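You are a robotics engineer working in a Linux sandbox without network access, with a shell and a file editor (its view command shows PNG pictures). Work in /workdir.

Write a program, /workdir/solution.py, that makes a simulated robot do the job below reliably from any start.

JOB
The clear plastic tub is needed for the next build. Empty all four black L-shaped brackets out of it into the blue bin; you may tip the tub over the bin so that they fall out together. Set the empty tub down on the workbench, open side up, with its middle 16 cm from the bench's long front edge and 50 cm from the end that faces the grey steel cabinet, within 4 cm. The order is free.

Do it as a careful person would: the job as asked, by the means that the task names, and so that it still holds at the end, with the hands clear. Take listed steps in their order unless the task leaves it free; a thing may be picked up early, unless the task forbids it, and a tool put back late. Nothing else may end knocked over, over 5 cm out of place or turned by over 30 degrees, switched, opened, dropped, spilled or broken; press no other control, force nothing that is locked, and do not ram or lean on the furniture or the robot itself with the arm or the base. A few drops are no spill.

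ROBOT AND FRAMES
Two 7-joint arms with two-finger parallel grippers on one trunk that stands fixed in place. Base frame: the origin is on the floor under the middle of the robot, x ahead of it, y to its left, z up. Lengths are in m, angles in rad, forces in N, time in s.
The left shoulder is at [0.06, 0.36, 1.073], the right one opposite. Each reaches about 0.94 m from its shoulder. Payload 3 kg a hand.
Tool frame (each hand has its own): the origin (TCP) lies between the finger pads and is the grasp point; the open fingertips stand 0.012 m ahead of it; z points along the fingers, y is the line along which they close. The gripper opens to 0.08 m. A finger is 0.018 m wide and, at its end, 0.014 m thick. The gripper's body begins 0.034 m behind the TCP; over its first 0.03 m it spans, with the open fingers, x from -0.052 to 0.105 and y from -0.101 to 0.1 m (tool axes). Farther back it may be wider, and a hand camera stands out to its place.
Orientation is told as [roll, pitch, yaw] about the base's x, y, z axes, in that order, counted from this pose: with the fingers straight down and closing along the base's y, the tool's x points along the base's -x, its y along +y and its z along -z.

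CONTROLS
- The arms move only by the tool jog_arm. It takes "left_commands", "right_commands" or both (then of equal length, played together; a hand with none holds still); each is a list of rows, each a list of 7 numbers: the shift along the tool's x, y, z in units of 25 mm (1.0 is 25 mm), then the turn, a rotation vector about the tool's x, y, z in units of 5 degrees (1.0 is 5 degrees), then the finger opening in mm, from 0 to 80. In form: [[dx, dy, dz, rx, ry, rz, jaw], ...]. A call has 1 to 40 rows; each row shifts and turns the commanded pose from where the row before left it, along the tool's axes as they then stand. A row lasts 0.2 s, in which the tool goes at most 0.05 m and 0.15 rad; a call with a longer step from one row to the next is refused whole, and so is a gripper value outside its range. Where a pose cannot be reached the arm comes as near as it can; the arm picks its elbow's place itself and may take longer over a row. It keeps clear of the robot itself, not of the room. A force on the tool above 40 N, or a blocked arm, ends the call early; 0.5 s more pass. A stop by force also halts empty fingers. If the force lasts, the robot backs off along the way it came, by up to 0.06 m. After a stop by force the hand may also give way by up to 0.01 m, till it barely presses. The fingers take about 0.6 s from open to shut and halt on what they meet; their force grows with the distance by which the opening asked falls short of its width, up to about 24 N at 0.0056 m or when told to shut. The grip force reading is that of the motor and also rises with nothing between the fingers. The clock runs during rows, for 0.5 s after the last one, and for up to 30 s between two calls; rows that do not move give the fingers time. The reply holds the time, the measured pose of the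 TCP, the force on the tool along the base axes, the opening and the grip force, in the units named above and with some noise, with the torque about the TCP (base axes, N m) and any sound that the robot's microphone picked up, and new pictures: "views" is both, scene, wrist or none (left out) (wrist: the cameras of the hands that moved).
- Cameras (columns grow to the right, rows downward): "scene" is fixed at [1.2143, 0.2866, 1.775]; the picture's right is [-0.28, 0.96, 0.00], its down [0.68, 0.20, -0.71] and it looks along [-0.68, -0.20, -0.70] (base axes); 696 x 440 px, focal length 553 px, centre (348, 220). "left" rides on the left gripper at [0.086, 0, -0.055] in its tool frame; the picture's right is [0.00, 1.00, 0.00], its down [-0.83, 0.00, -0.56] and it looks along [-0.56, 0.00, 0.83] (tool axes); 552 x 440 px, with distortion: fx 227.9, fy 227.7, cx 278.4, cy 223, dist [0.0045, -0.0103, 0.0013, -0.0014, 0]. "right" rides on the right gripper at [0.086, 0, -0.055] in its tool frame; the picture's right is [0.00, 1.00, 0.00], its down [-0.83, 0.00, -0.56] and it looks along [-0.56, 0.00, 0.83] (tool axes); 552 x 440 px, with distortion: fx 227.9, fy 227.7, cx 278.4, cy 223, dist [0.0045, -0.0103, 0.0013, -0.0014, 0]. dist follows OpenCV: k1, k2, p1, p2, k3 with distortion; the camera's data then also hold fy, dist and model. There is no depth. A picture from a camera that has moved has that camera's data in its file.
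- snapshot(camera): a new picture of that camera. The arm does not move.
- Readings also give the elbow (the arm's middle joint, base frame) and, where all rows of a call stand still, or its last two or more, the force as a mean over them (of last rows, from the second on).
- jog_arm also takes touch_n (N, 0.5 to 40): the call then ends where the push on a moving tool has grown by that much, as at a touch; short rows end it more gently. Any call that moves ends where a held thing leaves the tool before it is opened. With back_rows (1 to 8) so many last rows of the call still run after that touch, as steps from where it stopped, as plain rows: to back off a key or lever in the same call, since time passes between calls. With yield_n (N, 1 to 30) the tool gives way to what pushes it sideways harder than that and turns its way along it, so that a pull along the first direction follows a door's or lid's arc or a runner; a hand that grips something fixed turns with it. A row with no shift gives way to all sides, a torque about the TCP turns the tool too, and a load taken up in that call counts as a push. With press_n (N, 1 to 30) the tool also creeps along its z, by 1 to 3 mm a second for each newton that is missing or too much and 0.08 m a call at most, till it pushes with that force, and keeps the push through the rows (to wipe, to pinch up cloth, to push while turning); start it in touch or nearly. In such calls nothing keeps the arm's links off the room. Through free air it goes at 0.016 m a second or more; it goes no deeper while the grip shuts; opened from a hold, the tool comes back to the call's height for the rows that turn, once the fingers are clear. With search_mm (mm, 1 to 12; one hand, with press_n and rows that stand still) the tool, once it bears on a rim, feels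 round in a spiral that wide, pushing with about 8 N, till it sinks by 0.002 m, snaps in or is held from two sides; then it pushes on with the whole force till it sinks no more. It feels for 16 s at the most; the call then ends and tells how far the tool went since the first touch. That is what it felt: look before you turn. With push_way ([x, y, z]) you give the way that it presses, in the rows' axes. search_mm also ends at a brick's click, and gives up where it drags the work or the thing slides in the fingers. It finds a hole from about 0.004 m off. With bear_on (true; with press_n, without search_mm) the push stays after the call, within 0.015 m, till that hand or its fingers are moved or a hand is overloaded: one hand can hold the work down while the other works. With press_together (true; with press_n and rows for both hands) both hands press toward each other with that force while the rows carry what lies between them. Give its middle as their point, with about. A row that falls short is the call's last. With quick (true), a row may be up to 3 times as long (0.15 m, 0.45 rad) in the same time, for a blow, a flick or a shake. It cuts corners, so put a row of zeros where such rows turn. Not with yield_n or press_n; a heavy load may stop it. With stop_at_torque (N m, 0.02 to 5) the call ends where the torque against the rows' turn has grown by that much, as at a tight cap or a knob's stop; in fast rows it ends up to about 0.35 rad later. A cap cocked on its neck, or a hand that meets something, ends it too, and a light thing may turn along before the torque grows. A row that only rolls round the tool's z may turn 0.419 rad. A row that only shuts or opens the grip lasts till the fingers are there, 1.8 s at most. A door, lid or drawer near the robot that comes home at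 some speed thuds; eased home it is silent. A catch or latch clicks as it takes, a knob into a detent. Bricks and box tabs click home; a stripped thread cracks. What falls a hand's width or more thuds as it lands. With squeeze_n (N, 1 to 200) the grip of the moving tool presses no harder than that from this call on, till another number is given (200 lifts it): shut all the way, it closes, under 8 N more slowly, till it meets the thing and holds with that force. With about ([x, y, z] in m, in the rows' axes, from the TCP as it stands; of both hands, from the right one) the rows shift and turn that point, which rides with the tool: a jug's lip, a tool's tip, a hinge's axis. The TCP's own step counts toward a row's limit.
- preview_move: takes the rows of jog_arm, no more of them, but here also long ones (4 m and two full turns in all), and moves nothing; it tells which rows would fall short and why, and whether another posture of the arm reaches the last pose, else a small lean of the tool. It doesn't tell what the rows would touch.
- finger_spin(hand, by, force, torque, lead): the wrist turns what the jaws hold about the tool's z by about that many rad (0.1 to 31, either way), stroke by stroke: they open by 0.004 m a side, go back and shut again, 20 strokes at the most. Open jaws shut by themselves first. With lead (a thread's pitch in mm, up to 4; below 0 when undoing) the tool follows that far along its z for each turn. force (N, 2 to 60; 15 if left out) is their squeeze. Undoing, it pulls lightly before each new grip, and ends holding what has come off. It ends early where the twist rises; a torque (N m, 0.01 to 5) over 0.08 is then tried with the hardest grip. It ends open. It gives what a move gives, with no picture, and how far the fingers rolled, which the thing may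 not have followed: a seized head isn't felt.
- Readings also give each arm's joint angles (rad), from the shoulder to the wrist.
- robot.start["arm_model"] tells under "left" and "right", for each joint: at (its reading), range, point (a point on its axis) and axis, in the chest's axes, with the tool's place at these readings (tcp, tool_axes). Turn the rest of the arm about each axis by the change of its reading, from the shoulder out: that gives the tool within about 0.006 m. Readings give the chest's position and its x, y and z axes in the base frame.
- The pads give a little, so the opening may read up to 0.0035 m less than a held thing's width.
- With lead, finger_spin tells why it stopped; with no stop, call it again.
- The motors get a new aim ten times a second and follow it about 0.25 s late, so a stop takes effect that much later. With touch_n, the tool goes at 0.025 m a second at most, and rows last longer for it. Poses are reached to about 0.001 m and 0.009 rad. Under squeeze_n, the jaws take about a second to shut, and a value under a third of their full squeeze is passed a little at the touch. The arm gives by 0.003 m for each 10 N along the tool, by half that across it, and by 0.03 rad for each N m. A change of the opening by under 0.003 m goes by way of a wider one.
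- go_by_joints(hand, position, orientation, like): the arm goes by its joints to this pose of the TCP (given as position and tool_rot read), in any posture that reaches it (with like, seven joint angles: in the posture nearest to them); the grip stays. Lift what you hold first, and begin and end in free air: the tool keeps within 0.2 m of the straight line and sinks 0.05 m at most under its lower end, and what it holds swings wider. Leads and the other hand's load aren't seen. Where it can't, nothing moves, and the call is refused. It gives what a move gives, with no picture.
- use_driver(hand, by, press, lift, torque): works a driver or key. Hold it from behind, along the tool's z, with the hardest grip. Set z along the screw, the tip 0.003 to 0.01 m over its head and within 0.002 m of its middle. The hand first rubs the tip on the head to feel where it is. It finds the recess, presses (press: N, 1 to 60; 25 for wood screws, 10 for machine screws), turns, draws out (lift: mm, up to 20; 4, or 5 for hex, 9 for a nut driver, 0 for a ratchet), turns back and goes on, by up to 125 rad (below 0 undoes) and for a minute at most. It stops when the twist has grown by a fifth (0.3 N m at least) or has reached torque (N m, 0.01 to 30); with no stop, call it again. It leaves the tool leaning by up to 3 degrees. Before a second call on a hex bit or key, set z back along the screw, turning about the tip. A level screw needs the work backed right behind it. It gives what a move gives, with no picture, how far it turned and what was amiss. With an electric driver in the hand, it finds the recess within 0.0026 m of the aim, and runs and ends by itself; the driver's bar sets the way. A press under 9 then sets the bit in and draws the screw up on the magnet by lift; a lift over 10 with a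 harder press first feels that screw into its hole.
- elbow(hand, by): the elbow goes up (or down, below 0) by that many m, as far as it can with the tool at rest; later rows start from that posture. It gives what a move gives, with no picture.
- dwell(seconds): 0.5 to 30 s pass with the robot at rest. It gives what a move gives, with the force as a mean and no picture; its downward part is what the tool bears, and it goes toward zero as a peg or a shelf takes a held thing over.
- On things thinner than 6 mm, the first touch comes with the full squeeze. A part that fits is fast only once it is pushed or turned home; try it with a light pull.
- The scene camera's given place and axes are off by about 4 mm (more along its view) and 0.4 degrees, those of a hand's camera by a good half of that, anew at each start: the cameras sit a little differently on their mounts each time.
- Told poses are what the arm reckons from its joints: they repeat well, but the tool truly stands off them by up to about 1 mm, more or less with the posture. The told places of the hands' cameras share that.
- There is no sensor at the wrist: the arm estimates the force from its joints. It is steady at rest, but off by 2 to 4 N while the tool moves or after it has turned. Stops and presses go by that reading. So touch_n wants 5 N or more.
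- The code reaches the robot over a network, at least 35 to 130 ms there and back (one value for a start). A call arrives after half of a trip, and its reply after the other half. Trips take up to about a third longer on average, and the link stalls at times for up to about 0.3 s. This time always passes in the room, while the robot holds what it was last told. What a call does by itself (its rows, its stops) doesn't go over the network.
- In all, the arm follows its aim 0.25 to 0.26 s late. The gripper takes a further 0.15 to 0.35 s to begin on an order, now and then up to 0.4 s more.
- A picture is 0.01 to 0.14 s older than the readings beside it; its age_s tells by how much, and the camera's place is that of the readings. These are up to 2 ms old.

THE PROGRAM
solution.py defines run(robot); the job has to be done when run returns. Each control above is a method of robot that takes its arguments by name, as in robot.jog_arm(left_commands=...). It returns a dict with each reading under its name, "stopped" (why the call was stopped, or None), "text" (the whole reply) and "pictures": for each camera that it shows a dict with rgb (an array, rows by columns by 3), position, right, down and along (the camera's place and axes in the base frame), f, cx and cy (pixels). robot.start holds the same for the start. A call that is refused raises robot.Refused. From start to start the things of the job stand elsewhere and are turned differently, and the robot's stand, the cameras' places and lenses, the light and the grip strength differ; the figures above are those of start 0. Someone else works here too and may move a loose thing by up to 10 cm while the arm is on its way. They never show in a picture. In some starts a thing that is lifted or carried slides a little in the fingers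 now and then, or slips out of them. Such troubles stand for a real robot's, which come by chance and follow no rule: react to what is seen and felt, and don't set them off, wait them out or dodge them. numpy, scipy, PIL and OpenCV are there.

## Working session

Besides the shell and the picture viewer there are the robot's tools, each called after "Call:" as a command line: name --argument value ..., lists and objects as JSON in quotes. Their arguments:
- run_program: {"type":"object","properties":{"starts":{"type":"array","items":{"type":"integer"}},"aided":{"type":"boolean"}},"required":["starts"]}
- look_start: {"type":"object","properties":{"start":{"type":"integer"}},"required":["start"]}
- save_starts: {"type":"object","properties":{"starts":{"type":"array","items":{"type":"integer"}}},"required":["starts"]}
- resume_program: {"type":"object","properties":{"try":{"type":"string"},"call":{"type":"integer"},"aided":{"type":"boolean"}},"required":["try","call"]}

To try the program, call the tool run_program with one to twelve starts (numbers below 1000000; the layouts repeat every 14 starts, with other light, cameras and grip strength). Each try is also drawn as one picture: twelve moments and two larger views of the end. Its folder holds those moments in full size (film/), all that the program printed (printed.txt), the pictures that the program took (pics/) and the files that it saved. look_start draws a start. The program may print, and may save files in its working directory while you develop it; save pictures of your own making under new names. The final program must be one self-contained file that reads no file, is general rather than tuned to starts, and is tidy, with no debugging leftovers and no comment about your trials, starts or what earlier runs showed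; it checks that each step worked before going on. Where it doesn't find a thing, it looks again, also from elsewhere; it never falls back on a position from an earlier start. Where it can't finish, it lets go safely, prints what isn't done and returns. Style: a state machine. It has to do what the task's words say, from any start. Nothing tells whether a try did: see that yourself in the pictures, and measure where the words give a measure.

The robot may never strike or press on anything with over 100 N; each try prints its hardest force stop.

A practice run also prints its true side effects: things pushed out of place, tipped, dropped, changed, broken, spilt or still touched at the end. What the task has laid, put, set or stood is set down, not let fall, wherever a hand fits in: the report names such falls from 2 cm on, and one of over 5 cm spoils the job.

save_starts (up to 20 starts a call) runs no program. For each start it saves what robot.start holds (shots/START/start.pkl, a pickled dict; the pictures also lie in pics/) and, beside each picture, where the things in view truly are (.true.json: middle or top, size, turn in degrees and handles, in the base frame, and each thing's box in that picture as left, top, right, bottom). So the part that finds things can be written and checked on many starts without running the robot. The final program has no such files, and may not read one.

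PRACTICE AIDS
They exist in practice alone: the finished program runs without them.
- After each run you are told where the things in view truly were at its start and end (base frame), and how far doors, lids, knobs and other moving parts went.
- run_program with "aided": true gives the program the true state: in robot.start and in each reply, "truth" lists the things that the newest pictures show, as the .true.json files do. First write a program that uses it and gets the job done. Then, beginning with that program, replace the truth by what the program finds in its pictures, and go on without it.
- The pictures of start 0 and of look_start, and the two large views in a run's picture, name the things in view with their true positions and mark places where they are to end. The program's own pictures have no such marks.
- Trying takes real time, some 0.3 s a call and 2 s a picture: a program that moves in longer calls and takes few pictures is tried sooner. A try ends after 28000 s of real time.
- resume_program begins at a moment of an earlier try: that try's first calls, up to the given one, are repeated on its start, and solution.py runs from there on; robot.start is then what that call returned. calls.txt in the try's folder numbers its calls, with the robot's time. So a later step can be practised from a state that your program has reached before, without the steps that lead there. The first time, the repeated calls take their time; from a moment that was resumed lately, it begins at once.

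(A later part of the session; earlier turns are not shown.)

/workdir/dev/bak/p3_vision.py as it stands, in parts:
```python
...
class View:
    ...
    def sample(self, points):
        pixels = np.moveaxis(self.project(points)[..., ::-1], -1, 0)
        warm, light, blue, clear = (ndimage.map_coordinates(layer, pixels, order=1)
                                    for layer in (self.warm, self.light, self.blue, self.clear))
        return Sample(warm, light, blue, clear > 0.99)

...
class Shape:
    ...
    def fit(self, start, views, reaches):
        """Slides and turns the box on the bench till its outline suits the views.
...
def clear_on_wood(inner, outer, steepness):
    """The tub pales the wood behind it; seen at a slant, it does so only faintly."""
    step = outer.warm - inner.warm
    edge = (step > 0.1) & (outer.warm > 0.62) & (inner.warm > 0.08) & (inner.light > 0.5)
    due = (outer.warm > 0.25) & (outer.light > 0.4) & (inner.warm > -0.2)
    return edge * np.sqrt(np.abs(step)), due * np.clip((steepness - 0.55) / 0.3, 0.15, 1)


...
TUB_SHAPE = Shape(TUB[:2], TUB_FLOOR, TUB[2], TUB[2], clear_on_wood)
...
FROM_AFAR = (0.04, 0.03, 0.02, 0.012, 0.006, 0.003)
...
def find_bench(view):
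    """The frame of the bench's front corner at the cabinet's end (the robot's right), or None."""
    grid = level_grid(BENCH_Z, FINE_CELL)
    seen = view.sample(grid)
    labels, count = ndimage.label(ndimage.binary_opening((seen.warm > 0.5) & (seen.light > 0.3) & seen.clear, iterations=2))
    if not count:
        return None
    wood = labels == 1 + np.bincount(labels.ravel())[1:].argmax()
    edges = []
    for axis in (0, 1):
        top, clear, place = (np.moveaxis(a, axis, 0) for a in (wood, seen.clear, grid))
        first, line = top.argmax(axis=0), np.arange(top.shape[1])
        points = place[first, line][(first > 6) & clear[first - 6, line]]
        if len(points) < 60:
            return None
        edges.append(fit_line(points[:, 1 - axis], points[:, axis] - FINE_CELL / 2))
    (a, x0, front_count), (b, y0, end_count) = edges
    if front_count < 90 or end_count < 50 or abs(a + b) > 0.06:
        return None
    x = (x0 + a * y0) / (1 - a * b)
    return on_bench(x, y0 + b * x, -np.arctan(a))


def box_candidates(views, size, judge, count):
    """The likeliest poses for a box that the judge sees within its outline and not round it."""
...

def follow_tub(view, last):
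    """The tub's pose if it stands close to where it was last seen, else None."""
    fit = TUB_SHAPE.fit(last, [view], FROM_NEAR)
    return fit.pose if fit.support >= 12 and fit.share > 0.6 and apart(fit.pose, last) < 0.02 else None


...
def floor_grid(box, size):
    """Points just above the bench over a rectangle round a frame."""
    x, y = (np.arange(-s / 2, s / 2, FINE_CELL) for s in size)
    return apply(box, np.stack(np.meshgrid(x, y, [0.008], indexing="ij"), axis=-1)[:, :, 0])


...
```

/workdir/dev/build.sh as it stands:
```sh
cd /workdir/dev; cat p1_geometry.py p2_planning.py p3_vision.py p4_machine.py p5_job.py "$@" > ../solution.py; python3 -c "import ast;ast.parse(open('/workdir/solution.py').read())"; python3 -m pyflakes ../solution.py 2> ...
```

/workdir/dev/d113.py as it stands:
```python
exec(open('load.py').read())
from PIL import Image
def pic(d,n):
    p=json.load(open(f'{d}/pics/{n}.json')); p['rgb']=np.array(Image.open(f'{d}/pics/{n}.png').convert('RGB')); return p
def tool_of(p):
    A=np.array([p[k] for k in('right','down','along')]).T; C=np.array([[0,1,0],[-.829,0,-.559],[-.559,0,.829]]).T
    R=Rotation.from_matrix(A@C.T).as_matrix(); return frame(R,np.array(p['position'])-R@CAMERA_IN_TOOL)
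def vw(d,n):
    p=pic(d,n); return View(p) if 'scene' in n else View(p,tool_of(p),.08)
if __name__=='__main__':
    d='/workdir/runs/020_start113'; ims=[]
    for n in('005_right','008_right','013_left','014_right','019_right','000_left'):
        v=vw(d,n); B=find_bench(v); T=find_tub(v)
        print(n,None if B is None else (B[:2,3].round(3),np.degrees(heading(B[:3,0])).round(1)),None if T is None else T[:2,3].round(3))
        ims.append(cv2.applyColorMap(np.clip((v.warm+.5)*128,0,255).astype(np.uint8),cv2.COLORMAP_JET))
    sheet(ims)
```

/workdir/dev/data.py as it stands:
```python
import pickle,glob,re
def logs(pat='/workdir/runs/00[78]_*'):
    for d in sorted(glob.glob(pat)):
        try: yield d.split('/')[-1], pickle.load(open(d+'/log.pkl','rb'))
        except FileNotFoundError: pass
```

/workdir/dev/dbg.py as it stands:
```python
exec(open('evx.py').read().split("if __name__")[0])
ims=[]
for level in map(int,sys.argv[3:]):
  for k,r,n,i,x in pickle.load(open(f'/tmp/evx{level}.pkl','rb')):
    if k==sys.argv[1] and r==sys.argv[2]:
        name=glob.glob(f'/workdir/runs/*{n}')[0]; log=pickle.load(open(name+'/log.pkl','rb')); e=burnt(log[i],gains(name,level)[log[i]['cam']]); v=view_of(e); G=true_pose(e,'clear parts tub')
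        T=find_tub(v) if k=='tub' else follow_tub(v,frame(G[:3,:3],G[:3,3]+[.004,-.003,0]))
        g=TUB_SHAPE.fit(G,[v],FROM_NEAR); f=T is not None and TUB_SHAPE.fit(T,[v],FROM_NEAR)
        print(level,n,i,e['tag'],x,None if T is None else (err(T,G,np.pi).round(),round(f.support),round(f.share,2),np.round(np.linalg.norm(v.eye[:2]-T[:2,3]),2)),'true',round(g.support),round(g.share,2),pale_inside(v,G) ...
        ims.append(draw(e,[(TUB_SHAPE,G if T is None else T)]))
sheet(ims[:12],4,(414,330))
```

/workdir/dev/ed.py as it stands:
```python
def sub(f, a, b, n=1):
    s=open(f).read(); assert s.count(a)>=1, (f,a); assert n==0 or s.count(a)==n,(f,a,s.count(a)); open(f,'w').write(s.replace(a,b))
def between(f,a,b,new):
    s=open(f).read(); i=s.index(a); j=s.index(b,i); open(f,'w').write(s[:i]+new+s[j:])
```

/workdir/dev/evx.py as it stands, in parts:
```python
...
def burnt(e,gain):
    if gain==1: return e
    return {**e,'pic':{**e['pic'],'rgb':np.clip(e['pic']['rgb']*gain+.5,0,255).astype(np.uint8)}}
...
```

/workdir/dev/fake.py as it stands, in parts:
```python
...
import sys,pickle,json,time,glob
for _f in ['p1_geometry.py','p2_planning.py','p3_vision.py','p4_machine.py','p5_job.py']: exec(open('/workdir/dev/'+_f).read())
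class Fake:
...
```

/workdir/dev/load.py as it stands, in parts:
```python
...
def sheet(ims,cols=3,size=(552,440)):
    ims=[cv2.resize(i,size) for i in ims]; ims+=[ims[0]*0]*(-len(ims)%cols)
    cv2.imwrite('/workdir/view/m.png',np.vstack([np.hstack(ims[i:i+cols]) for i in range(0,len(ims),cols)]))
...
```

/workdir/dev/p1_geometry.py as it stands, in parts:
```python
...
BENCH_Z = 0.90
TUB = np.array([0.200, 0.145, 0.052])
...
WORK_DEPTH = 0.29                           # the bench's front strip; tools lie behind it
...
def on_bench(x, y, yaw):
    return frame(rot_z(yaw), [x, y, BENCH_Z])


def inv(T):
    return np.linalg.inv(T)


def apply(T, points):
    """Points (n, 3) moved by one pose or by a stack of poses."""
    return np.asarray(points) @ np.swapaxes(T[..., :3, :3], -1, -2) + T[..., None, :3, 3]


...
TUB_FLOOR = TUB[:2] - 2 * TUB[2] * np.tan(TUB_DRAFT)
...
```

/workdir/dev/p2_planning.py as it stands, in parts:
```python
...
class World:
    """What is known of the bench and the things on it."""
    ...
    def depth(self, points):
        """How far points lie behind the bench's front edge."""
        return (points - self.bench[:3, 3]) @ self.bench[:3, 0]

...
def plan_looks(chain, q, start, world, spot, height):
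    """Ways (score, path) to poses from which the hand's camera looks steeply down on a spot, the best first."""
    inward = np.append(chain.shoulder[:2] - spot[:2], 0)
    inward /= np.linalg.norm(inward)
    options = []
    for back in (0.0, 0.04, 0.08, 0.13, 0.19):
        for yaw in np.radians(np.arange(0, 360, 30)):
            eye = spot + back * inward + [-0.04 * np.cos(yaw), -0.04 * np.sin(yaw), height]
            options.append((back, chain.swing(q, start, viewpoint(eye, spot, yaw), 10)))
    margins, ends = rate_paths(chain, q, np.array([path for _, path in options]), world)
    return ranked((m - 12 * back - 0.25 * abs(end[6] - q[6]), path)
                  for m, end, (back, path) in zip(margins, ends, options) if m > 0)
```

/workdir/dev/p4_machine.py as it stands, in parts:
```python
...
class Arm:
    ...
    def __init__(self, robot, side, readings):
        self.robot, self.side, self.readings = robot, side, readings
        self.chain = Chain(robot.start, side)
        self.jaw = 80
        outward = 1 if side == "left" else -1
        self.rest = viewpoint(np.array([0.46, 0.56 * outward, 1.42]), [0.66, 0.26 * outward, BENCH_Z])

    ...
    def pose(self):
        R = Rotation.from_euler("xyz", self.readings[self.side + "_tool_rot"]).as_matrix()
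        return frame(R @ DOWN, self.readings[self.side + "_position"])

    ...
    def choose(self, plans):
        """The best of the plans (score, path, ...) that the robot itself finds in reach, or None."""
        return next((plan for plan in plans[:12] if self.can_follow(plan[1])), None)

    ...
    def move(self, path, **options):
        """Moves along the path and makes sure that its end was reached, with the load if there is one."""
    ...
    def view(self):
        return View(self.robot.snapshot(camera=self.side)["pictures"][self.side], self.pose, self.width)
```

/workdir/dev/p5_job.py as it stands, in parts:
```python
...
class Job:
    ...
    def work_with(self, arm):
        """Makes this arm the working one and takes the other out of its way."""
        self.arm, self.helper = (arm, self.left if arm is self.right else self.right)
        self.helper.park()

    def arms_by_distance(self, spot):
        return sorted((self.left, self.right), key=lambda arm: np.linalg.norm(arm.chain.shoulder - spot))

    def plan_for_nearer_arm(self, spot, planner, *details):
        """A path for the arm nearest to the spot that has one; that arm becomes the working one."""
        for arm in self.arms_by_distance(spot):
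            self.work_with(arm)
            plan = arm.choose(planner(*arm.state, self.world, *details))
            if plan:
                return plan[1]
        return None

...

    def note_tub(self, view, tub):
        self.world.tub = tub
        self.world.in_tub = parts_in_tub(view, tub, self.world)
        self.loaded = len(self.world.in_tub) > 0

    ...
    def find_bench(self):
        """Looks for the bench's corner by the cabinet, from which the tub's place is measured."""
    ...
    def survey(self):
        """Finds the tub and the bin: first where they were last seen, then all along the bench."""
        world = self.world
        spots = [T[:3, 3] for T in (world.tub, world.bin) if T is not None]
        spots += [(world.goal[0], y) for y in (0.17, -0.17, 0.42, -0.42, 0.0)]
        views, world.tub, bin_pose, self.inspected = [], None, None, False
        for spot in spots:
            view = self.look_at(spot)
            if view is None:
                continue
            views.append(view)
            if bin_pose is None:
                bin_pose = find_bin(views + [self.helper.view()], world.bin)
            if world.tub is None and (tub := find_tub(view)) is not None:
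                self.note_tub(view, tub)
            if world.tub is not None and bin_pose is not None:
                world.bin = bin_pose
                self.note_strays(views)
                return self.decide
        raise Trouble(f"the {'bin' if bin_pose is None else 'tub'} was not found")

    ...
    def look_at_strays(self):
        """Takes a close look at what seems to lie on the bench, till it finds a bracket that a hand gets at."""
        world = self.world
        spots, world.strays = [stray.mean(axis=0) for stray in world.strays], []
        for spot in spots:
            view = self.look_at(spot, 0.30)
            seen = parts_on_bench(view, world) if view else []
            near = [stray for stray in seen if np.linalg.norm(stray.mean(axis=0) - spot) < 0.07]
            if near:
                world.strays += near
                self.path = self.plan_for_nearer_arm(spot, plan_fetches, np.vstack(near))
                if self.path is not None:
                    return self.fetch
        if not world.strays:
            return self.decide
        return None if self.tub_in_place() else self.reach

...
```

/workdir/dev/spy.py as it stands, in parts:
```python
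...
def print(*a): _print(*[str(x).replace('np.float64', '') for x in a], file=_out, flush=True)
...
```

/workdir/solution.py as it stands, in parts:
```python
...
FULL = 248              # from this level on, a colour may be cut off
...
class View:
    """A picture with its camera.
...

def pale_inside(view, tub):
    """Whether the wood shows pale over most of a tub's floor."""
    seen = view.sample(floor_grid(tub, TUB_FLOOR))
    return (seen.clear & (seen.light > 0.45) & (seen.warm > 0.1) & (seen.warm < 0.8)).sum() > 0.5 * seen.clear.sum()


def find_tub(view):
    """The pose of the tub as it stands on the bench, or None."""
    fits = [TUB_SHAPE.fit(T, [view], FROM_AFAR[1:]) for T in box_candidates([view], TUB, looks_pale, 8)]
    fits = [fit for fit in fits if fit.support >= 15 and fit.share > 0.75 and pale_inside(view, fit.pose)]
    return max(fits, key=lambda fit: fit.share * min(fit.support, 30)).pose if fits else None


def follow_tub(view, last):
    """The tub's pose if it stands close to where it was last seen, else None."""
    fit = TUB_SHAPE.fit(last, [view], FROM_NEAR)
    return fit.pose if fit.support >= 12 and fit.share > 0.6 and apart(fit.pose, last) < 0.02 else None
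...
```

View /workdir/view/m.png

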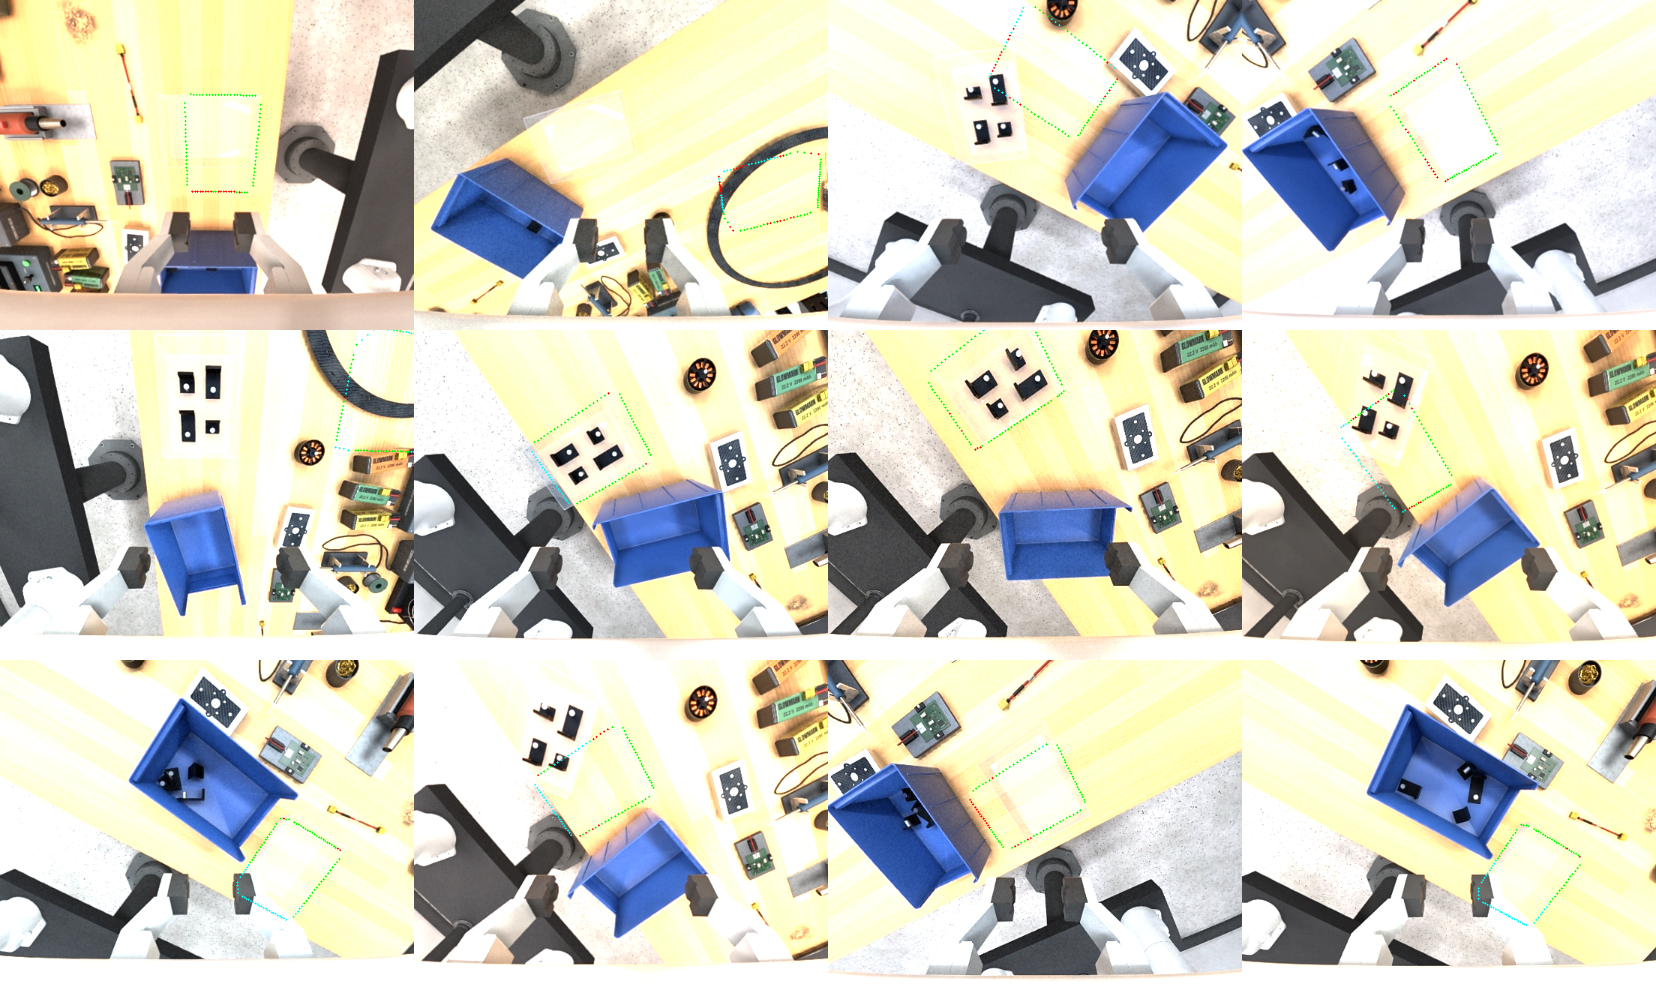

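```bash
cd /workdir/dev; export OMP_NUM_THREADS=1 OPENBLAS_NUM_THREADS=1; python3 - <<'E'
exec(open('ed.py').read())
f='p3_vision.py'
sub(f,'''    likely = (outer.warm > 0.62) & (inner.warm > 0.08) | outer.burnt & (inner.warm > -0.2)
    edge = (step > 0.1) & likely & (inner.light > 0.5)
''','''    edge = (step > 0.1) & (outer.warm > 0.62) & (inner.warm > 0.08) & (inner.light > 0.5)
''')
sub(f,'''    return on_bench(x, y0 + b * x, -np.arctan(a))
''','''    bench = on_bench(x, y0 + b * x, -np.arctan(a))
    beyond = apply(inv(bench), grid[wood])[:, :2].min(axis=1) < -0.02
    return bench if beyond.mean() < 0.02 else None
''')
between(f,'def pale_inside','def follow_tub','''def pale_inside(view, tub):
    """Whether the wood shows pale, or burnt out, over most of a tub's floor."""
    seen = view.sample(floor_grid(tub, TUB_FLOOR))
    pale = (seen.light > 0.45) & ((seen.warm > 0.1) | seen.burnt) & (seen.warm < 0.8)
    return (seen.clear & pale).sum() > 0.5 * seen.clear.sum()


def find_tub(view, world):
    """The pose of the tub as it stands on the bench, or None."""
    fits = [TUB_SHAPE.fit(T, [view], FROM_AFAR[1:]) for T in box_candidates([view], TUB, looks_pale, 8)]
    fits = [fit for fit in fits if fit.support >= 15 and fit.share > 0.75 and pale_inside(view, fit.pose)
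            and 0 < world.depth(fit.pose[:3, 3]) < WORK_DEPTH + 0.1]
    return max(fits, key=lambda fit: fit.share * min(fit.support, 30)).pose if fits else None


''')
sub('p5_job.py','find_tub(view)','find_tub(view, world)')
sub('evx.py','find_tub(v)','find_tub(v,w)')
sub('dbg.py',"T=find_tub(v) if","w=World(); w.bench=log[-1]['est']['bench']; T=find_tub(v,w) if")
E
python3 evx.py '011_*,013_*' 0 170 187 205; python3 evx.py '027_*' 0; python3 dbg.py tub WRONG 187 205
python3 - <<'E'
exec(open('d113.py').read().split("if __name__")[0])
import glob
d='/workdir/runs/020_start113'
for n in('005_right','008_right','013_left','014_right'): B=find_bench(vw(d,n)); print(n,None if B is None else B[:2,3].round(3))
r=[]
for d in glob.glob('/workdir/shots/*'):
    for c in('left','right'):
        a=pic(d,'000_'+c)['rgb']; r.append((round(float((cv2.GaussianBlur(a,(0,0),.8)[...,1]>=FULL).mean()),3),d[-3:],c))
print(sorted(r)[-8:])
E
```

```text
0 bench 24 | bin 39/2m | follow 147/1W | inbin 22 | load 126 | moved 544/4m | rim 69 | stands 136/1m | strays 85 | strays_far 37 | tub 84 | watch 67
170 bench 24 | bin 35/6m | follow 146/1m/1W | inbin 22 | load 126 | moved 534/14m | rim 68/1m | stands 136/1m | strays 85 | strays_far 37 | tub 81/3m | watch 66/1m
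187 bench 24 | bin 31/10m | follow 144/3m/1W | inbin 22 | load 126 | moved 512/36m | rim 63/6m | stands 136/1m | strays 85 | strays_far 37 | tub 75/9m | watch 66/1m
205 bench 23/1m | bin 29/12m | follow 134/13m/1W | inbin 22 | load 126 | moved 459/89m | rim 50/19m | stands 135/2m | strays 85 | strays_far 37 | tub 51/29m/4W | watch 66/1m
0 bench 3 | bin 5/1m | follow 15/1m | inbin 4 | load 16 | moved 45/3m | rim 12 | stands 12 | strays 14 | strays_far 6 | tub 9/4m | watch 9
205 011_start33 1 survey 0.08 (array([18., -4., -0.]), 22, np.float64(0.89), np.float64(0.07)) true 14 0.81 True
205 011_start34 1 survey 0.12 (array([-30.,  28., -89.]), 20, np.float64(0.79), np.float64(0.15)) true 22 0.74 True
205 013_start37 18 inspect 0.25 (array([-11.,  -1.,  -0.]), 22, np.float64(0.96), np.float64(0.26)) true 24 0.98 True
205 013_start43 18 inspect 0.26 (array([-11.,   1.,   0.]), 23, np.float64(0.97), np.float64(0.26)) true 23 0.97 True
005_right [ 0.6   -0.773]
008_right [ 0.599 -0.772]
013_left None
014_right [ 0.59  -0.772]
[(0.0, 's/8', 'right'), (0.0, 's/9', 'left'), (0.0, 's/9', 'right'), (0.001, '113', 'left'), (0.005, '618', 'left'), (0.007, '557', 'left'), (0.028, '610', 'right'), (0.348, '113', 'right')]
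```

```bash
cd /workdir/dev; python3 - <<'E'
exec(open('ed.py').read())
sub('p4_machine.py','''        self.jaw = 80
        outward''','''        self.jaw = 80
        self.dazzled = View(robot.start["pictures"][side]).burnt.mean() > 0.1
        outward''')
f='p5_job.py'
between(f,'    def plan_for_nearer_arm','    def note_tub','''    def plan_for_first_able(self, arms, planner, *details):
        """A path for the first of the arms that has one; that arm becomes the working one."""
        for arm in arms:
            self.work_with(arm)
            plan = arm.choose(planner(*arm.state, self.world, *details))
            if plan:
                return plan[1]
        return None

    def look_at(self, spot, height=0.40):
        """A view from above the spot, or None where neither hand gets there.

        The nearer hand looks, unless its camera overexposes and the other hand gets there too."""
        spot = np.array([*spot[:2], BENCH_Z])
        arms = sorted(self.arms_by_distance(spot), key=lambda arm: arm.dazzled)
        path = self.plan_for_first_able(arms, plan_looks, spot, height)
        if path is None:
            return None
        self.arm.move(path, step=0.035)
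        return self.arm.view()

''')
sub(f,'self.plan_for_nearer_arm(spot, plan_fetches, np.vstack(near))','self.plan_for_first_able(self.arms_by_distance(spot), plan_fetches, np.vstack(near))')
sub('p2_planning.py','(0.0, 0.04, 0.08, 0.13, 0.19)','(0.0, 0.04, 0.08, 0.13, 0.19, 0.25)')
E
cat > exp5.py <<'E'

# ---- emulated overexposure
_run = run
def run(robot):
    def wb(a):
        a=a.astype(float); t=np.log((a[...,0]+10)/(a[...,2]+10)); l=a.sum(2); lit=l>=np.percentile(l,30)
        return np.median(a[lit&(t>np.percentile(t[lit],98)-0.15)][:,2])
    P = robot.start['pictures']; k = int(P['scene']['rgb'].astype(int).sum()) % 3
    levels = [{'left': 205}, {'right': 205}, {'left': 180, 'right': 180, 'scene': 180}][k]
    G = {c: levels[c] / wb(P[c]['rgb']) if c in levels else 1 for c in P}
    print('levels', levels)
    def burn(r):
        for c, p in r['pictures'].items(): p['rgb'] = np.clip(p['rgb'] * float(G[c]) + .5, 0, 255).astype(np.uint8)
        return r
    class R:
        start = burn(robot.start); Refused = robot.Refused
        def jog_arm(s, **k): return robot.jog_arm(**k)
        def preview_move(s, **k): return robot.preview_move(**k)
        def snapshot(s, **k): return burn(robot.snapshot(**k))
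    _run(R())
E
sh build.sh spy.py exp5.py
```

```text
1403 ../solution.py
```

Call:
run_program --starts '[14,16,17,18,19,20,21,23,25]' --aided true

```text
start 14: the program ran to its end; ended at 146 s after 82 calls; force stops 0; side effects: none; picture: runs/028_start14/film.png
truly, at the start (base frame, m): short camera bracket middle [0.692, 0.337, 0.917], turned -140.0 degrees; parts bin middle [0.713, 0.057, 0.962], turned 78.0 degrees; long camera bracket middle [0.631, 0.285, 0.917], turned -140.0 degrees; tiny camera bracket middle [0.665, 0.246, 0.917], turned -140.0 degrees; medium camera bracket middle [0.726, 0.297, 0.917], turned -140.0 degrees; clear parts tub middle [0.678, 0.292, 0.926], turned -140.0 degrees; workbench front strip top [0.69, 0.07, 0.9], turned -90.0 degrees
truly, at the end (base frame, m): short camera bracket middle [0.681, 0.091, 0.919], turned 87.0 degrees; parts bin middle [0.713, 0.056, 0.962], turned 78.0 degrees; long camera bracket middle [0.742, 0.025, 0.912], turned -69.0 degrees; tiny camera bracket middle [0.665, 0.032, 0.92], turned -118.0 degrees; medium camera bracket middle [0.634, 0.052, 0.917], turned -87.0 degrees; clear parts tub middle [0.708, -0.275, 0.926], turned -105.0 degrees; workbench front strip top [0.69, 0.07, 0.9], turned -90.0 degrees
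truly, parts that move: bench scale tare button slides from 0 (shut) to 2 (open) mm: -0 at the start, -0 to -0 on the way, -0 at the end; shrink sleeve slides from -12 (shut) to 76 (open) mm: -0 at the start, -0 to -0 on the way, -0 at the end; outer jig screw turns from 0 (shut) to 612 (open) degrees: 0 at the start, 0 to 0 on the way, 0 at the end

start 16: the program ran to its end; ended at 115 s after 63 calls; force stops 0; side effects: none; picture: runs/028_start16/film.png
truly, at the start (base frame, m): short camera bracket middle [0.669, 0.294, 0.917], turned -82.0 degrees; parts bin middle [0.686, -0.05, 0.962], turned -96.0 degrees; long camera bracket middle [0.681, 0.215, 0.917], turned -82.0 degrees; tiny camera bracket middle [0.733, 0.222, 0.917], turned -82.0 degrees; medium camera bracket middle [0.721, 0.301, 0.917], turned -82.0 degrees; clear parts tub middle [0.7, 0.258, 0.926], turned -82.0 degrees; workbench front strip top [0.64, 0.07, 0.9], turned -90.0 degrees
truly, at the end (base frame, m): short camera bracket middle [0.656, -0.099, 0.919], turned 3.0 degrees; parts bin middle [0.686, -0.05, 0.962], turned -96.0 degrees; long camera bracket middle [0.62, -0.027, 0.917], turned -49.0 degrees; tiny camera bracket middle [0.677, -0.071, 0.915], turned 52.0 degrees; medium camera bracket middle [0.653, -0.001, 0.913], turned -26.0 degrees; clear parts tub middle [0.654, -0.266, 0.926], turned 165.0 degrees; workbench front strip top [0.64, 0.07, 0.9], turned -90.0 degrees
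truly, parts that move: bench scale tare button slides from 0 (shut) to 2 (open) mm: -0 at the start, -0 to -0 on the way, -0 at the end; near jig screw turns from 0 (shut) to 612 (open) degrees: 0 at the start, 0 to 0 on the way, 0 at the end; outer jig screw turns from 0 (shut) to 612 (open) degrees: 0 at the start, 0 to 0 on the way, 0 at the end; shrink sleeve slides from -12 (shut) to 76 (open) mm: -0 at the start, -0 to -0 on the way, -0 at the end

start 17: the program ran to its end; ended at 126 s after 65 calls; force stops 0; side effects: none; picture: runs/028_start17/film.png
truly, at the start (base frame, m): short camera bracket middle [0.608, 0.321, 0.917], turned -91.0 degrees; parts bin middle [0.634, -0.026, 0.962], turned 14.0 degrees; long camera bracket middle [0.608, 0.241, 0.917], turned -90.0 degrees; tiny camera bracket middle [0.66, 0.241, 0.917], turned -91.0 degrees; medium camera bracket middle [0.66, 0.321, 0.917], turned -90.0 degrees; clear parts tub middle [0.633, 0.281, 0.926], turned -90.0 degrees; workbench front strip top [0.64, 0.02, 0.9], turned -90.0 degrees
truly, at the end (base frame, m): short camera bracket middle [0.654, -0.029, 0.917], turned 105.0 degrees; parts bin middle [0.633, -0.026, 0.962], turned 14.0 degrees; long camera bracket middle [0.656, 0.059, 0.917], turned 105.0 degrees; tiny camera bracket middle [0.574, 0.03, 0.917], turned 143.0 degrees; medium camera bracket middle [0.62, -0.011, 0.917], turned -85.0 degrees; clear parts tub middle [0.662, -0.318, 0.926], turned -180.0 degrees; workbench front strip top [0.64, 0.02, 0.9], turned -90.0 degrees
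truly, parts that move: bench scale tare button slides from 0 (shut) to 2 (open) mm: -0 at the start, -0 to -0 on the way, -0 at the end; shrink sleeve slides from -12 (shut) to 76 (open) mm: -0 at the start, -0 to -0 on the way, -0 at the end

start 18: the program ran to its end; ended at 159 s after 86 calls; force stops 0; side effects: none; picture: runs/028_start18/film.png
truly, at the start (base frame, m): short camera bracket middle [0.681, 0.244, 0.917], turned 99.0 degrees; parts bin middle [0.728, 0.074, 0.962], turned 90.0 degrees; long camera bracket middle [0.669, 0.323, 0.917], turned 99.0 degrees; tiny camera bracket middle [0.617, 0.315, 0.917], turned 99.0 degrees; medium camera bracket middle [0.629, 0.236, 0.917], turned 99.0 degrees; clear parts tub middle [0.65, 0.28, 0.926], turned 99.0 degrees; workbench front strip top [0.69, 0.07, 0.9], turned -90.0 degrees
truly, at the end (base frame, m): short camera bracket middle [0.687, 0.033, 0.913], turned -99.0 degrees; parts bin middle [0.728, 0.076, 0.962], turned 90.0 degrees; long camera bracket middle [0.681, 0.079, 0.919], turned 0.0 degrees; tiny camera bracket middle [0.751, 0.029, 0.917], turned -113.0 degrees; medium camera bracket middle [0.707, 0.039, 0.919], turned -87.0 degrees; clear parts tub middle [0.71, -0.268, 0.926], turned 90.0 degrees; workbench front strip top [0.69, 0.07, 0.9], turned -90.0 degrees
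truly, parts that move: bench scale tare button slides from 0 (shut) to 2 (open) mm: -0 at the start, -0 to -0 on the way, -0 at the end; outer jig screw turns from 0 (shut) to 612 (open) degrees: 0 at the start, 0 to 0 on the way, 0 at the end; shrink sleeve slides from -12 (shut) to 76 (open) mm: -0 at the start, -0 to -0 on the way, -0 at the end

start 19: the program ran to its end; ended at 122 s after 65 calls; force stops 0; side effects: none; picture: runs/028_start19/film.png
truly, at the start (base frame, m): short camera bracket middle [0.609, 0.196, 0.917], turned 0.0 degrees; parts bin middle [0.708, 0.013, 0.962], turned -104.0 degrees; long camera bracket middle [0.689, 0.196, 0.917], turned 0.0 degrees; tiny camera bracket middle [0.689, 0.248, 0.917], turned 0.0 degrees; medium camera bracket middle [0.609, 0.248, 0.917], turned 0.0 degrees; clear parts tub middle [0.649, 0.221, 0.926], turned 0.0 degrees; workbench front strip top [0.69, 0.07, 0.9], turned -90.0 degrees
truly, at the end (base frame, m): short camera bracket middle [0.667, -0.031, 0.919], turned 60.0 degrees; parts bin middle [0.708, 0.013, 0.962], turned -104.0 degrees; long camera bracket middle [0.749, 0.03, 0.917], turned -18.0 degrees; tiny camera bracket middle [0.745, 0.033, 0.926], turned -17.0 degrees; medium camera bracket middle [0.749, 0.043, 0.933], turned 62.0 degrees; clear parts tub middle [0.707, -0.271, 0.926], turned 0.0 degrees; workbench front strip top [0.69, 0.07, 0.9], turned -90.0 degrees
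truly, parts that move: bench scale tare button slides from 0 (shut) to 2 (open) mm: -0 at the start, -0 to -0 on the way, -0 at the end; outer jig screw turns from 0 (shut) to 612 (open) degrees: 0 at the start, 0 to 0 on the way, 0 at the end; shrink sleeve slides from -12 (shut) to 76 (open) mm: -0 at the start, -0 to -0 on the way, -0 at the end

start 20: the program ran to its end; ended at 85 s after 52 calls; force stops 0; side effects: none; picture: runs/028_start20/film.png
truly, at the start (base frame, m): short camera bracket middle [0.696, 0.297, 0.917], turned 2.0 degrees; parts bin middle [0.684, 0.015, 0.962], turned 63.0 degrees; long camera bracket middle [0.776, 0.3, 0.917], turned 2.0 degrees; tiny camera bracket middle [0.774, 0.352, 0.917], turned 2.0 degrees; medium camera bracket middle [0.694, 0.349, 0.917], turned 2.0 degrees; clear parts tub middle [0.735, 0.324, 0.926], turned 2.0 degrees; workbench front strip top [0.69, 0.12, 0.9], turned -90.0 degrees
truly, at the end (base frame, m): short camera bracket middle [0.643, 0.043, 0.917], turned 139.0 degrees; parts bin middle [0.684, 0.014, 0.962], turned 63.0 degrees; long camera bracket middle [0.679, -0.028, 0.917], turned 155.0 degrees; tiny camera bracket middle [0.852, 0.036, 0.912], turned -26.0 degrees; medium camera bracket middle [0.739, 0.028, 0.917], turned 20.0 degrees; clear parts tub middle [0.709, -0.22, 0.926], turned -15.0 degrees; workbench front strip top [0.69, 0.12, 0.9], turned -90.0 degrees
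truly, parts that move: bench scale tare button slides from 0 (shut) to 2 (open) mm: -0 at the start, -0 to -0 on the way, -0 at the end; near jig screw turns from 0 (shut) to 612 (open) degrees: 0 at the start, 0 to 0 on the way, 0 at the end; shrink sleeve slides from -12 (shut) to 76 (open) mm: -0 at the start, -0 to -0 on the way, -0 at the end

start 21: the program ran to its end; ended at 125 s after 65 calls; force stops 0; side effects: none; picture: runs/028_start21/film.png
truly, at the start (base frame, m): short camera bracket middle [0.666, 0.307, 0.917], turned -54.0 degrees; parts bin middle [0.75, 0.01, 0.962], turned -100.0 degrees; long camera bracket middle [0.714, 0.243, 0.917], turned -54.0 degrees; tiny camera bracket middle [0.755, 0.274, 0.917], turned -54.0 degrees; medium camera bracket middle [0.708, 0.338, 0.917], turned -54.0 degrees; clear parts tub middle [0.71, 0.29, 0.926], turned -54.0 degrees; workbench front strip top [0.74, 0.12, 0.9], turned -90.0 degrees
truly, at the end (base frame, m): short camera bracket middle [0.847, 0.023, 0.919], turned 130.0 degrees; parts bin middle [0.75, 0.01, 0.962], turned -100.0 degrees; long camera bracket middle [0.807, 0.001, 0.912], turned 3.0 degrees; tiny camera bracket middle [0.75, 0.053, 0.916], turned -35.0 degrees; medium camera bracket middle [0.783, 0.02, 0.915], turned 30.0 degrees; clear parts tub middle [0.752, -0.221, 0.926], turned 0.0 degrees; workbench front strip top [0.74, 0.12, 0.9], turned -90.0 degrees
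truly, parts that move: bench scale tare button slides from 0 (shut) to 2 (open) mm: -0 at the start, -0 to -0 on the way, -0 at the end; shrink sleeve slides from -12 (shut) to 76 (open) mm: -0 at the start, -0 to -0 on the way, -0 at the end

start 23: the program ran to its end; ended at 112 s after 63 calls; force stops 0; side effects: none; picture: runs/028_start23/film.png
truly, at the start (base frame, m): short camera bracket middle [0.825, 0.246, 0.917], turned 86.0 degrees; parts bin middle [0.824, -0.029, 0.962], turned -7.0 degrees; long camera bracket middle [0.831, 0.326, 0.917], turned 86.0 degrees; tiny camera bracket middle [0.779, 0.33, 0.917], turned 86.0 degrees; medium camera bracket middle [0.773, 0.25, 0.917], turned 86.0 degrees; clear parts tub middle [0.803, 0.288, 0.926], turned 86.0 degrees; workbench front strip top [0.74, 0.07, 0.9], turned -90.0 degrees
truly, at the end (base frame, m): short camera bracket middle [0.836, -0.038, 0.919], turned 14.0 degrees; parts bin middle [0.824, -0.029, 0.962], turned -7.0 degrees; long camera bracket middle [0.866, 0.028, 0.912], turned 52.0 degrees; tiny camera bracket middle [0.782, -0.058, 0.917], turned 13.0 degrees; medium camera bracket middle [0.817, 0.03, 0.929], turned -35.0 degrees; clear parts tub middle [0.762, -0.268, 0.926], turned 0.0 degrees; workbench front strip top [0.74, 0.07, 0.9], turned -90.0 degrees
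truly, parts that move: bench scale tare button slides from 0 (shut) to 2 (open) mm: -0 at the start, -0 to -0 on the way, -0 at the end; near jig screw turns from 0 (shut) to 612 (open) degrees: 0 at the start, 0 to 0 on the way, 0 at the end; shrink sleeve slides from -12 (shut) to 76 (open) mm: -0 at the start, -0 to -0 on the way, -0 at the end

start 25: the program ran to its end; ended at 118 s after 64 calls; force stops 0; side effects: none; picture: runs/028_start25/film.png
truly, at the start (base frame, m): short camera bracket middle [0.619, 0.169, 0.917], turned 15.0 degrees; parts bin middle [0.658, -0.03, 0.962], turned 111.0 degrees; long camera bracket middle [0.696, 0.189, 0.917], turned 15.0 degrees; tiny camera bracket middle [0.683, 0.239, 0.917], turned 15.0 degrees; medium camera bracket middle [0.606, 0.219, 0.917], turned 15.0 degrees; clear parts tub middle [0.651, 0.203, 0.926], turned 15.0 degrees; workbench front strip top [0.64, 0.07, 0.9], turned -90.0 degrees
truly, at the end (base frame, m): short camera bracket middle [0.586, -0.033, 0.919], turned 125.0 degrees; parts bin middle [0.658, -0.03, 0.962], turned 111.0 degrees; long camera bracket middle [0.662, -0.01, 0.917], turned 67.0 degrees; tiny camera bracket middle [0.639, 0.012, 0.916], turned -137.0 degrees; medium camera bracket middle [0.657, -0.025, 0.921], turned -15.0 degrees; clear parts tub middle [0.659, -0.274, 0.926], turned 0.0 degrees; workbench front strip top [0.64, 0.07, 0.9], turned -90.0 degrees
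truly, parts that move: bench scale tare button slides from 0 (shut) to 2 (open) mm: -0 at the start, -0 to -0 on the way, -0 at the end; near jig screw turns from 0 (shut) to 612 (open) degrees: 0 at the start, 0 to 0 on the way, 0 at the end; shrink sleeve slides from -12 (shut) to 76 (open) mm: -0 at the start, -0 to -0 on the way, -0 at the end
```

```bash
cd /workdir/runs; for d in $(ls -d 028_*); do echo "$d $(grep -h 'levels\|Trouble\|END\|STOP\|Not done' $d/notes.txt | tr '\n' ';') $(awk '$2=="l"||$2=="r"{printf "%s/%s ", substr($1,1,4),$2}' $d/notes.txt)"; done
```

```text
028_start14 levels {'left': 205};Trouble: the tub has moved;END True troubles 1 t 145.7; find/r surv/r reac/l take/l carr/l pour/l put_/l reac/r take/r reco/r surv/r reac/r take/r put_/r insp/r fini/r 
028_start16 levels {'left': 180, 'right': 180, 'scene': 180};END True troubles 0 t 114.8; find/r surv/l reac/l take/l carr/l pour/l put_/l reac/l take/l put_/l insp/r fini/r 
028_start17 levels {'right': 205};END True troubles 0 t 126.1; find/r surv/l reac/l take/l carr/l pour/l put_/l reac/r take/r put_/r insp/l fini/l 
028_start18 levels {'left': 205};  !! STOP take stopped in row 8 (left hand): the held thing left the tool; the commanded pose is now the measured one [] t 42.8 w 0.0 [0.6375, 0.3751, 1.0814];Trouble: the left hand lost its hold;END True troubles 1 t 158.6; find/r surv/r reac/l take/l reco/l surv/r reac/l take/l carr/l pour/l put_/l reac/r take/r put_/r insp/r fini/r 
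028_start19 levels {'left': 180, 'right': 180, 'scene': 180};END True troubles 0 t 121.8; find/r surv/l reac/l take/l carr/l pour/l put_/l reac/r take/r put_/r insp/r fini/r 
028_start20 levels {'right': 205};  !! STOP carry None ['heard: thud'] t 36.7 w 0.0027 [0.6592, 0.1116, 1.1146];END True troubles 0 t 84.5; find/r surv/l reac/l take/l carr/l carr/l pour/l put_/l insp/l fini/l 
028_start21 levels {'right': 205};END True troubles 0 t 124.5; find/r surv/l reac/l take/l carr/l pour/l put_/l reac/r take/r put_/r insp/l fini/l 
028_start23 levels {'left': 205};END True troubles 0 t 112.4; find/r surv/r reac/l take/l carr/l pour/l put_/l reac/r take/r put_/r insp/r fini/r 
028_start25 levels {'left': 205};END True troubles 0 t 118.4; find/r surv/r reac/l take/l carr/l pour/l put_/l reac/r take/r put_/r insp/r fini/r 
```

```bash
cd /workdir/dev; cat ../runs/028_start20/notes.txt; sed -n 1,60p ../runs/028_start20/calls.txt | tr '\n' ';'; python3 - <<'E'
exec(open('load.py').read())
log=pickle.load(open('/workdir/runs/028_start20/log.pkl','rb'))
ims=[]
for i,e in enumerate(log):
    print(i,e['tag'],e['cam'],e['time'],{k[:4]:np.round(t['centre'],3).tolist() for k,t in e['truth'].items() if k in e['fresh'] and ('bracket' in k or 'tub' in k)} if e['tag'] in('carry','pour') else '')
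    if e['tag'] in('carry','pour','inspect','put_down'): ims.append(e['pic']['rgb'][...,::-1])
sheet(ims[:12],3)
E
```

```text
levels {'right': 205}
find_bench r t 10.4 cpu 0.2 loaded  goal [-1.  2.]
survey l t 17.7 cpu 1.1 loaded  tub [1. 4.] -0 bin [2. 4.] -0
reach l t 23.6 cpu 1.0 loaded  tub [-0.  3.] -0 bin [2. 4.] -0
  held take 30.5 0.0027 0.93 off(tool,mm) [-3. -1.  1.] tilt 0 exp 0
take l t 32.9 cpu 0.1 loaded  bin [2. 4.] -0 [-0.096  0.     0.029] 0.0027
  held carry 32.9 0.0027 1.114 off(tool,mm) [-2. -0.  2.] tilt 2 exp 0
  slide 0.0 0.4360000000000003
  !! STOP carry None ['heard: thud'] t 36.7 w 0.0027 [0.6592, 0.1116, 1.1146]
  held carry 36.7 0.0027 1.115 off(tool,mm) [-2. -0.  9.] tilt 1 exp 1
  slide 5.9 0.4360000000000003
carry l t 36.7 cpu 0.2 loaded  bin [2. 4.] -0
  held carry 36.7 0.0027 1.115 off(tool,mm) [-2. -0.  9.] tilt 1 exp 1
  slide 5.9 0.4360000000000003
  held carry 40.7 0.0027 1.12 off(tool,mm) [-2. -1.  9.] tilt 2 exp 0
  slide 6.8 0.4360000000000003
carry l t 40.7 cpu 0.2 loaded  bin [2. 4.] -0
  held pour 44.9 0.0027 1.224 off(tool,mm) [-2. -1.  9.] tilt 63 exp 62
  held pour 56.8 0.0027 1.122 off(tool,mm) [-2. -1. 10.] tilt 1 exp 0
pour l t 56.8 cpu 0.4   bin [2. 5.] -0
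put_down l t 71.8 cpu 0.1   tub [0. 3.] -0 bin [2. 5.] -0
inspect l t 77.8 cpu 1.1   tub [3. 0.] -0 bin [2. 5.] -0
finish l t 84.5 cpu 0.0   tub [3. 0.] -0 bin [2. 5.] -0
Done: the brackets are in the bin and the empty tub stands at its place.
END True troubles 0 t 84.5
1 3.8 s jog_arm;2 7.7 s jog_arm;3 7.8 s preview_move;4 10.4 s jog_arm;5 10.6 s snapshot;6 12.9 s jog_arm;7 13.1 s preview_move;8 17.7 s jog_arm;9 17.8 s snapshot;10 17.9 s snapshot;11 20.0 s preview_move;12 20.1 s snapshot;13 23.6 s jog_arm;14 23.7 s snapshot;15 25.5 s jog_arm;16 25.6 s snapshot;17 28.9 s jog_arm;18 29.0 s snapshot;19 30.5 s jog_arm;20 30.6 s snapshot;21 32.9 s jog_arm;22 33.0 s snapshot;23 33.3 s preview_move;24 36.7 s jog_arm;25 36.8 s snapshot;26 37.0 s snapshot;27 37.3 s preview_move;28 40.7 s jog_arm;29 40.8 s snapshot;30 44.9 s jog_arm;31 45.0 s snapshot;32 52.2 s jog_arm;33 52.4 s preview_move;34 56.8 s jog_arm;35 56.9 s snapshot;36 57.4 s preview_move;37 60.9 s jog_arm;38 62.4 s jog_arm;39 66.2 s jog_arm;40 67.3 s jog_arm;41 68.4 s jog_arm;42 69.8 s jog_arm;43 71.8 s jog_arm;44 72.0 s snapshot;45 72.2 s preview_move;46 74.8 s jog_arm;47 74.9 s snapshot;48 75.1 s preview_move;49 77.8 s jog_arm;50 77.9 s snapshot;51 78.1 s snapshot;52 84.5 s jog_arm;0 find_bench right 10.4 
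1 survey left 17.7 
2 survey right 17.7 
3 reach right 17.7 
4 reach left 23.6 
5 take left 25.5 
6 take left 28.9 
7 take left 30.5 
8 carry left 32.9 {'shor': [0.696, 0.297, 1.1], 'long': [0.777, 0.3, 1.097], 'tiny': [0.775, 0.352, 1.097], 'medi': [0.695, 0.349, 1.1], 'clea': [0.736, 0.324, 1.108]}
9 carry left 36.7 {'shor': [0.68, -0.029, 1.093], 'long': [0.671, -0.066, 1.111], 'tiny': [0.852, 0.036, 0.912], 'medi': [0.711, -0.016, 1.095], 'clea': [0.685, 0.018, 1.103]}
10 carry left 36.7 {'shor': [0.68, -0.029, 1.092], 'long': [0.671, -0.066, 1.111], 'tiny': [0.852, 0.036, 0.912], 'medi': [0.711, -0.016, 1.095], 'clea': [0.685, 0.018, 1.103]}
11 carry left 40.7 {'shor': [0.68, -0.028, 1.097], 'long': [0.672, -0.066, 1.116], 'tiny': [0.852, 0.036, 0.912], 'medi': [0.711, -0.015, 1.099], 'clea': [0.685, 0.019, 1.107]}
12 pour right 44.9 {'shor': [0.7, 0.065, 1.094], 'long': [0.685, 0.038, 1.076], 'tiny': [0.852, 0.036, 0.912], 'medi': [0.723, 0.057, 1.11], 'clea': [0.692, 0.094, 1.157]}
13 pour right 56.8 {'shor': [0.643, 0.043, 0.917], 'long': [0.679, -0.028, 0.917], 'tiny': [0.852, 0.036, 0.912], 'medi': [0.739, 0.028, 0.917], 'clea': [0.683, 0.019, 1.109]}
14 put_down left 71.8 
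15 inspect left 74.8 
16 inspect left 77.8 
17 inspect right 77.8 
```

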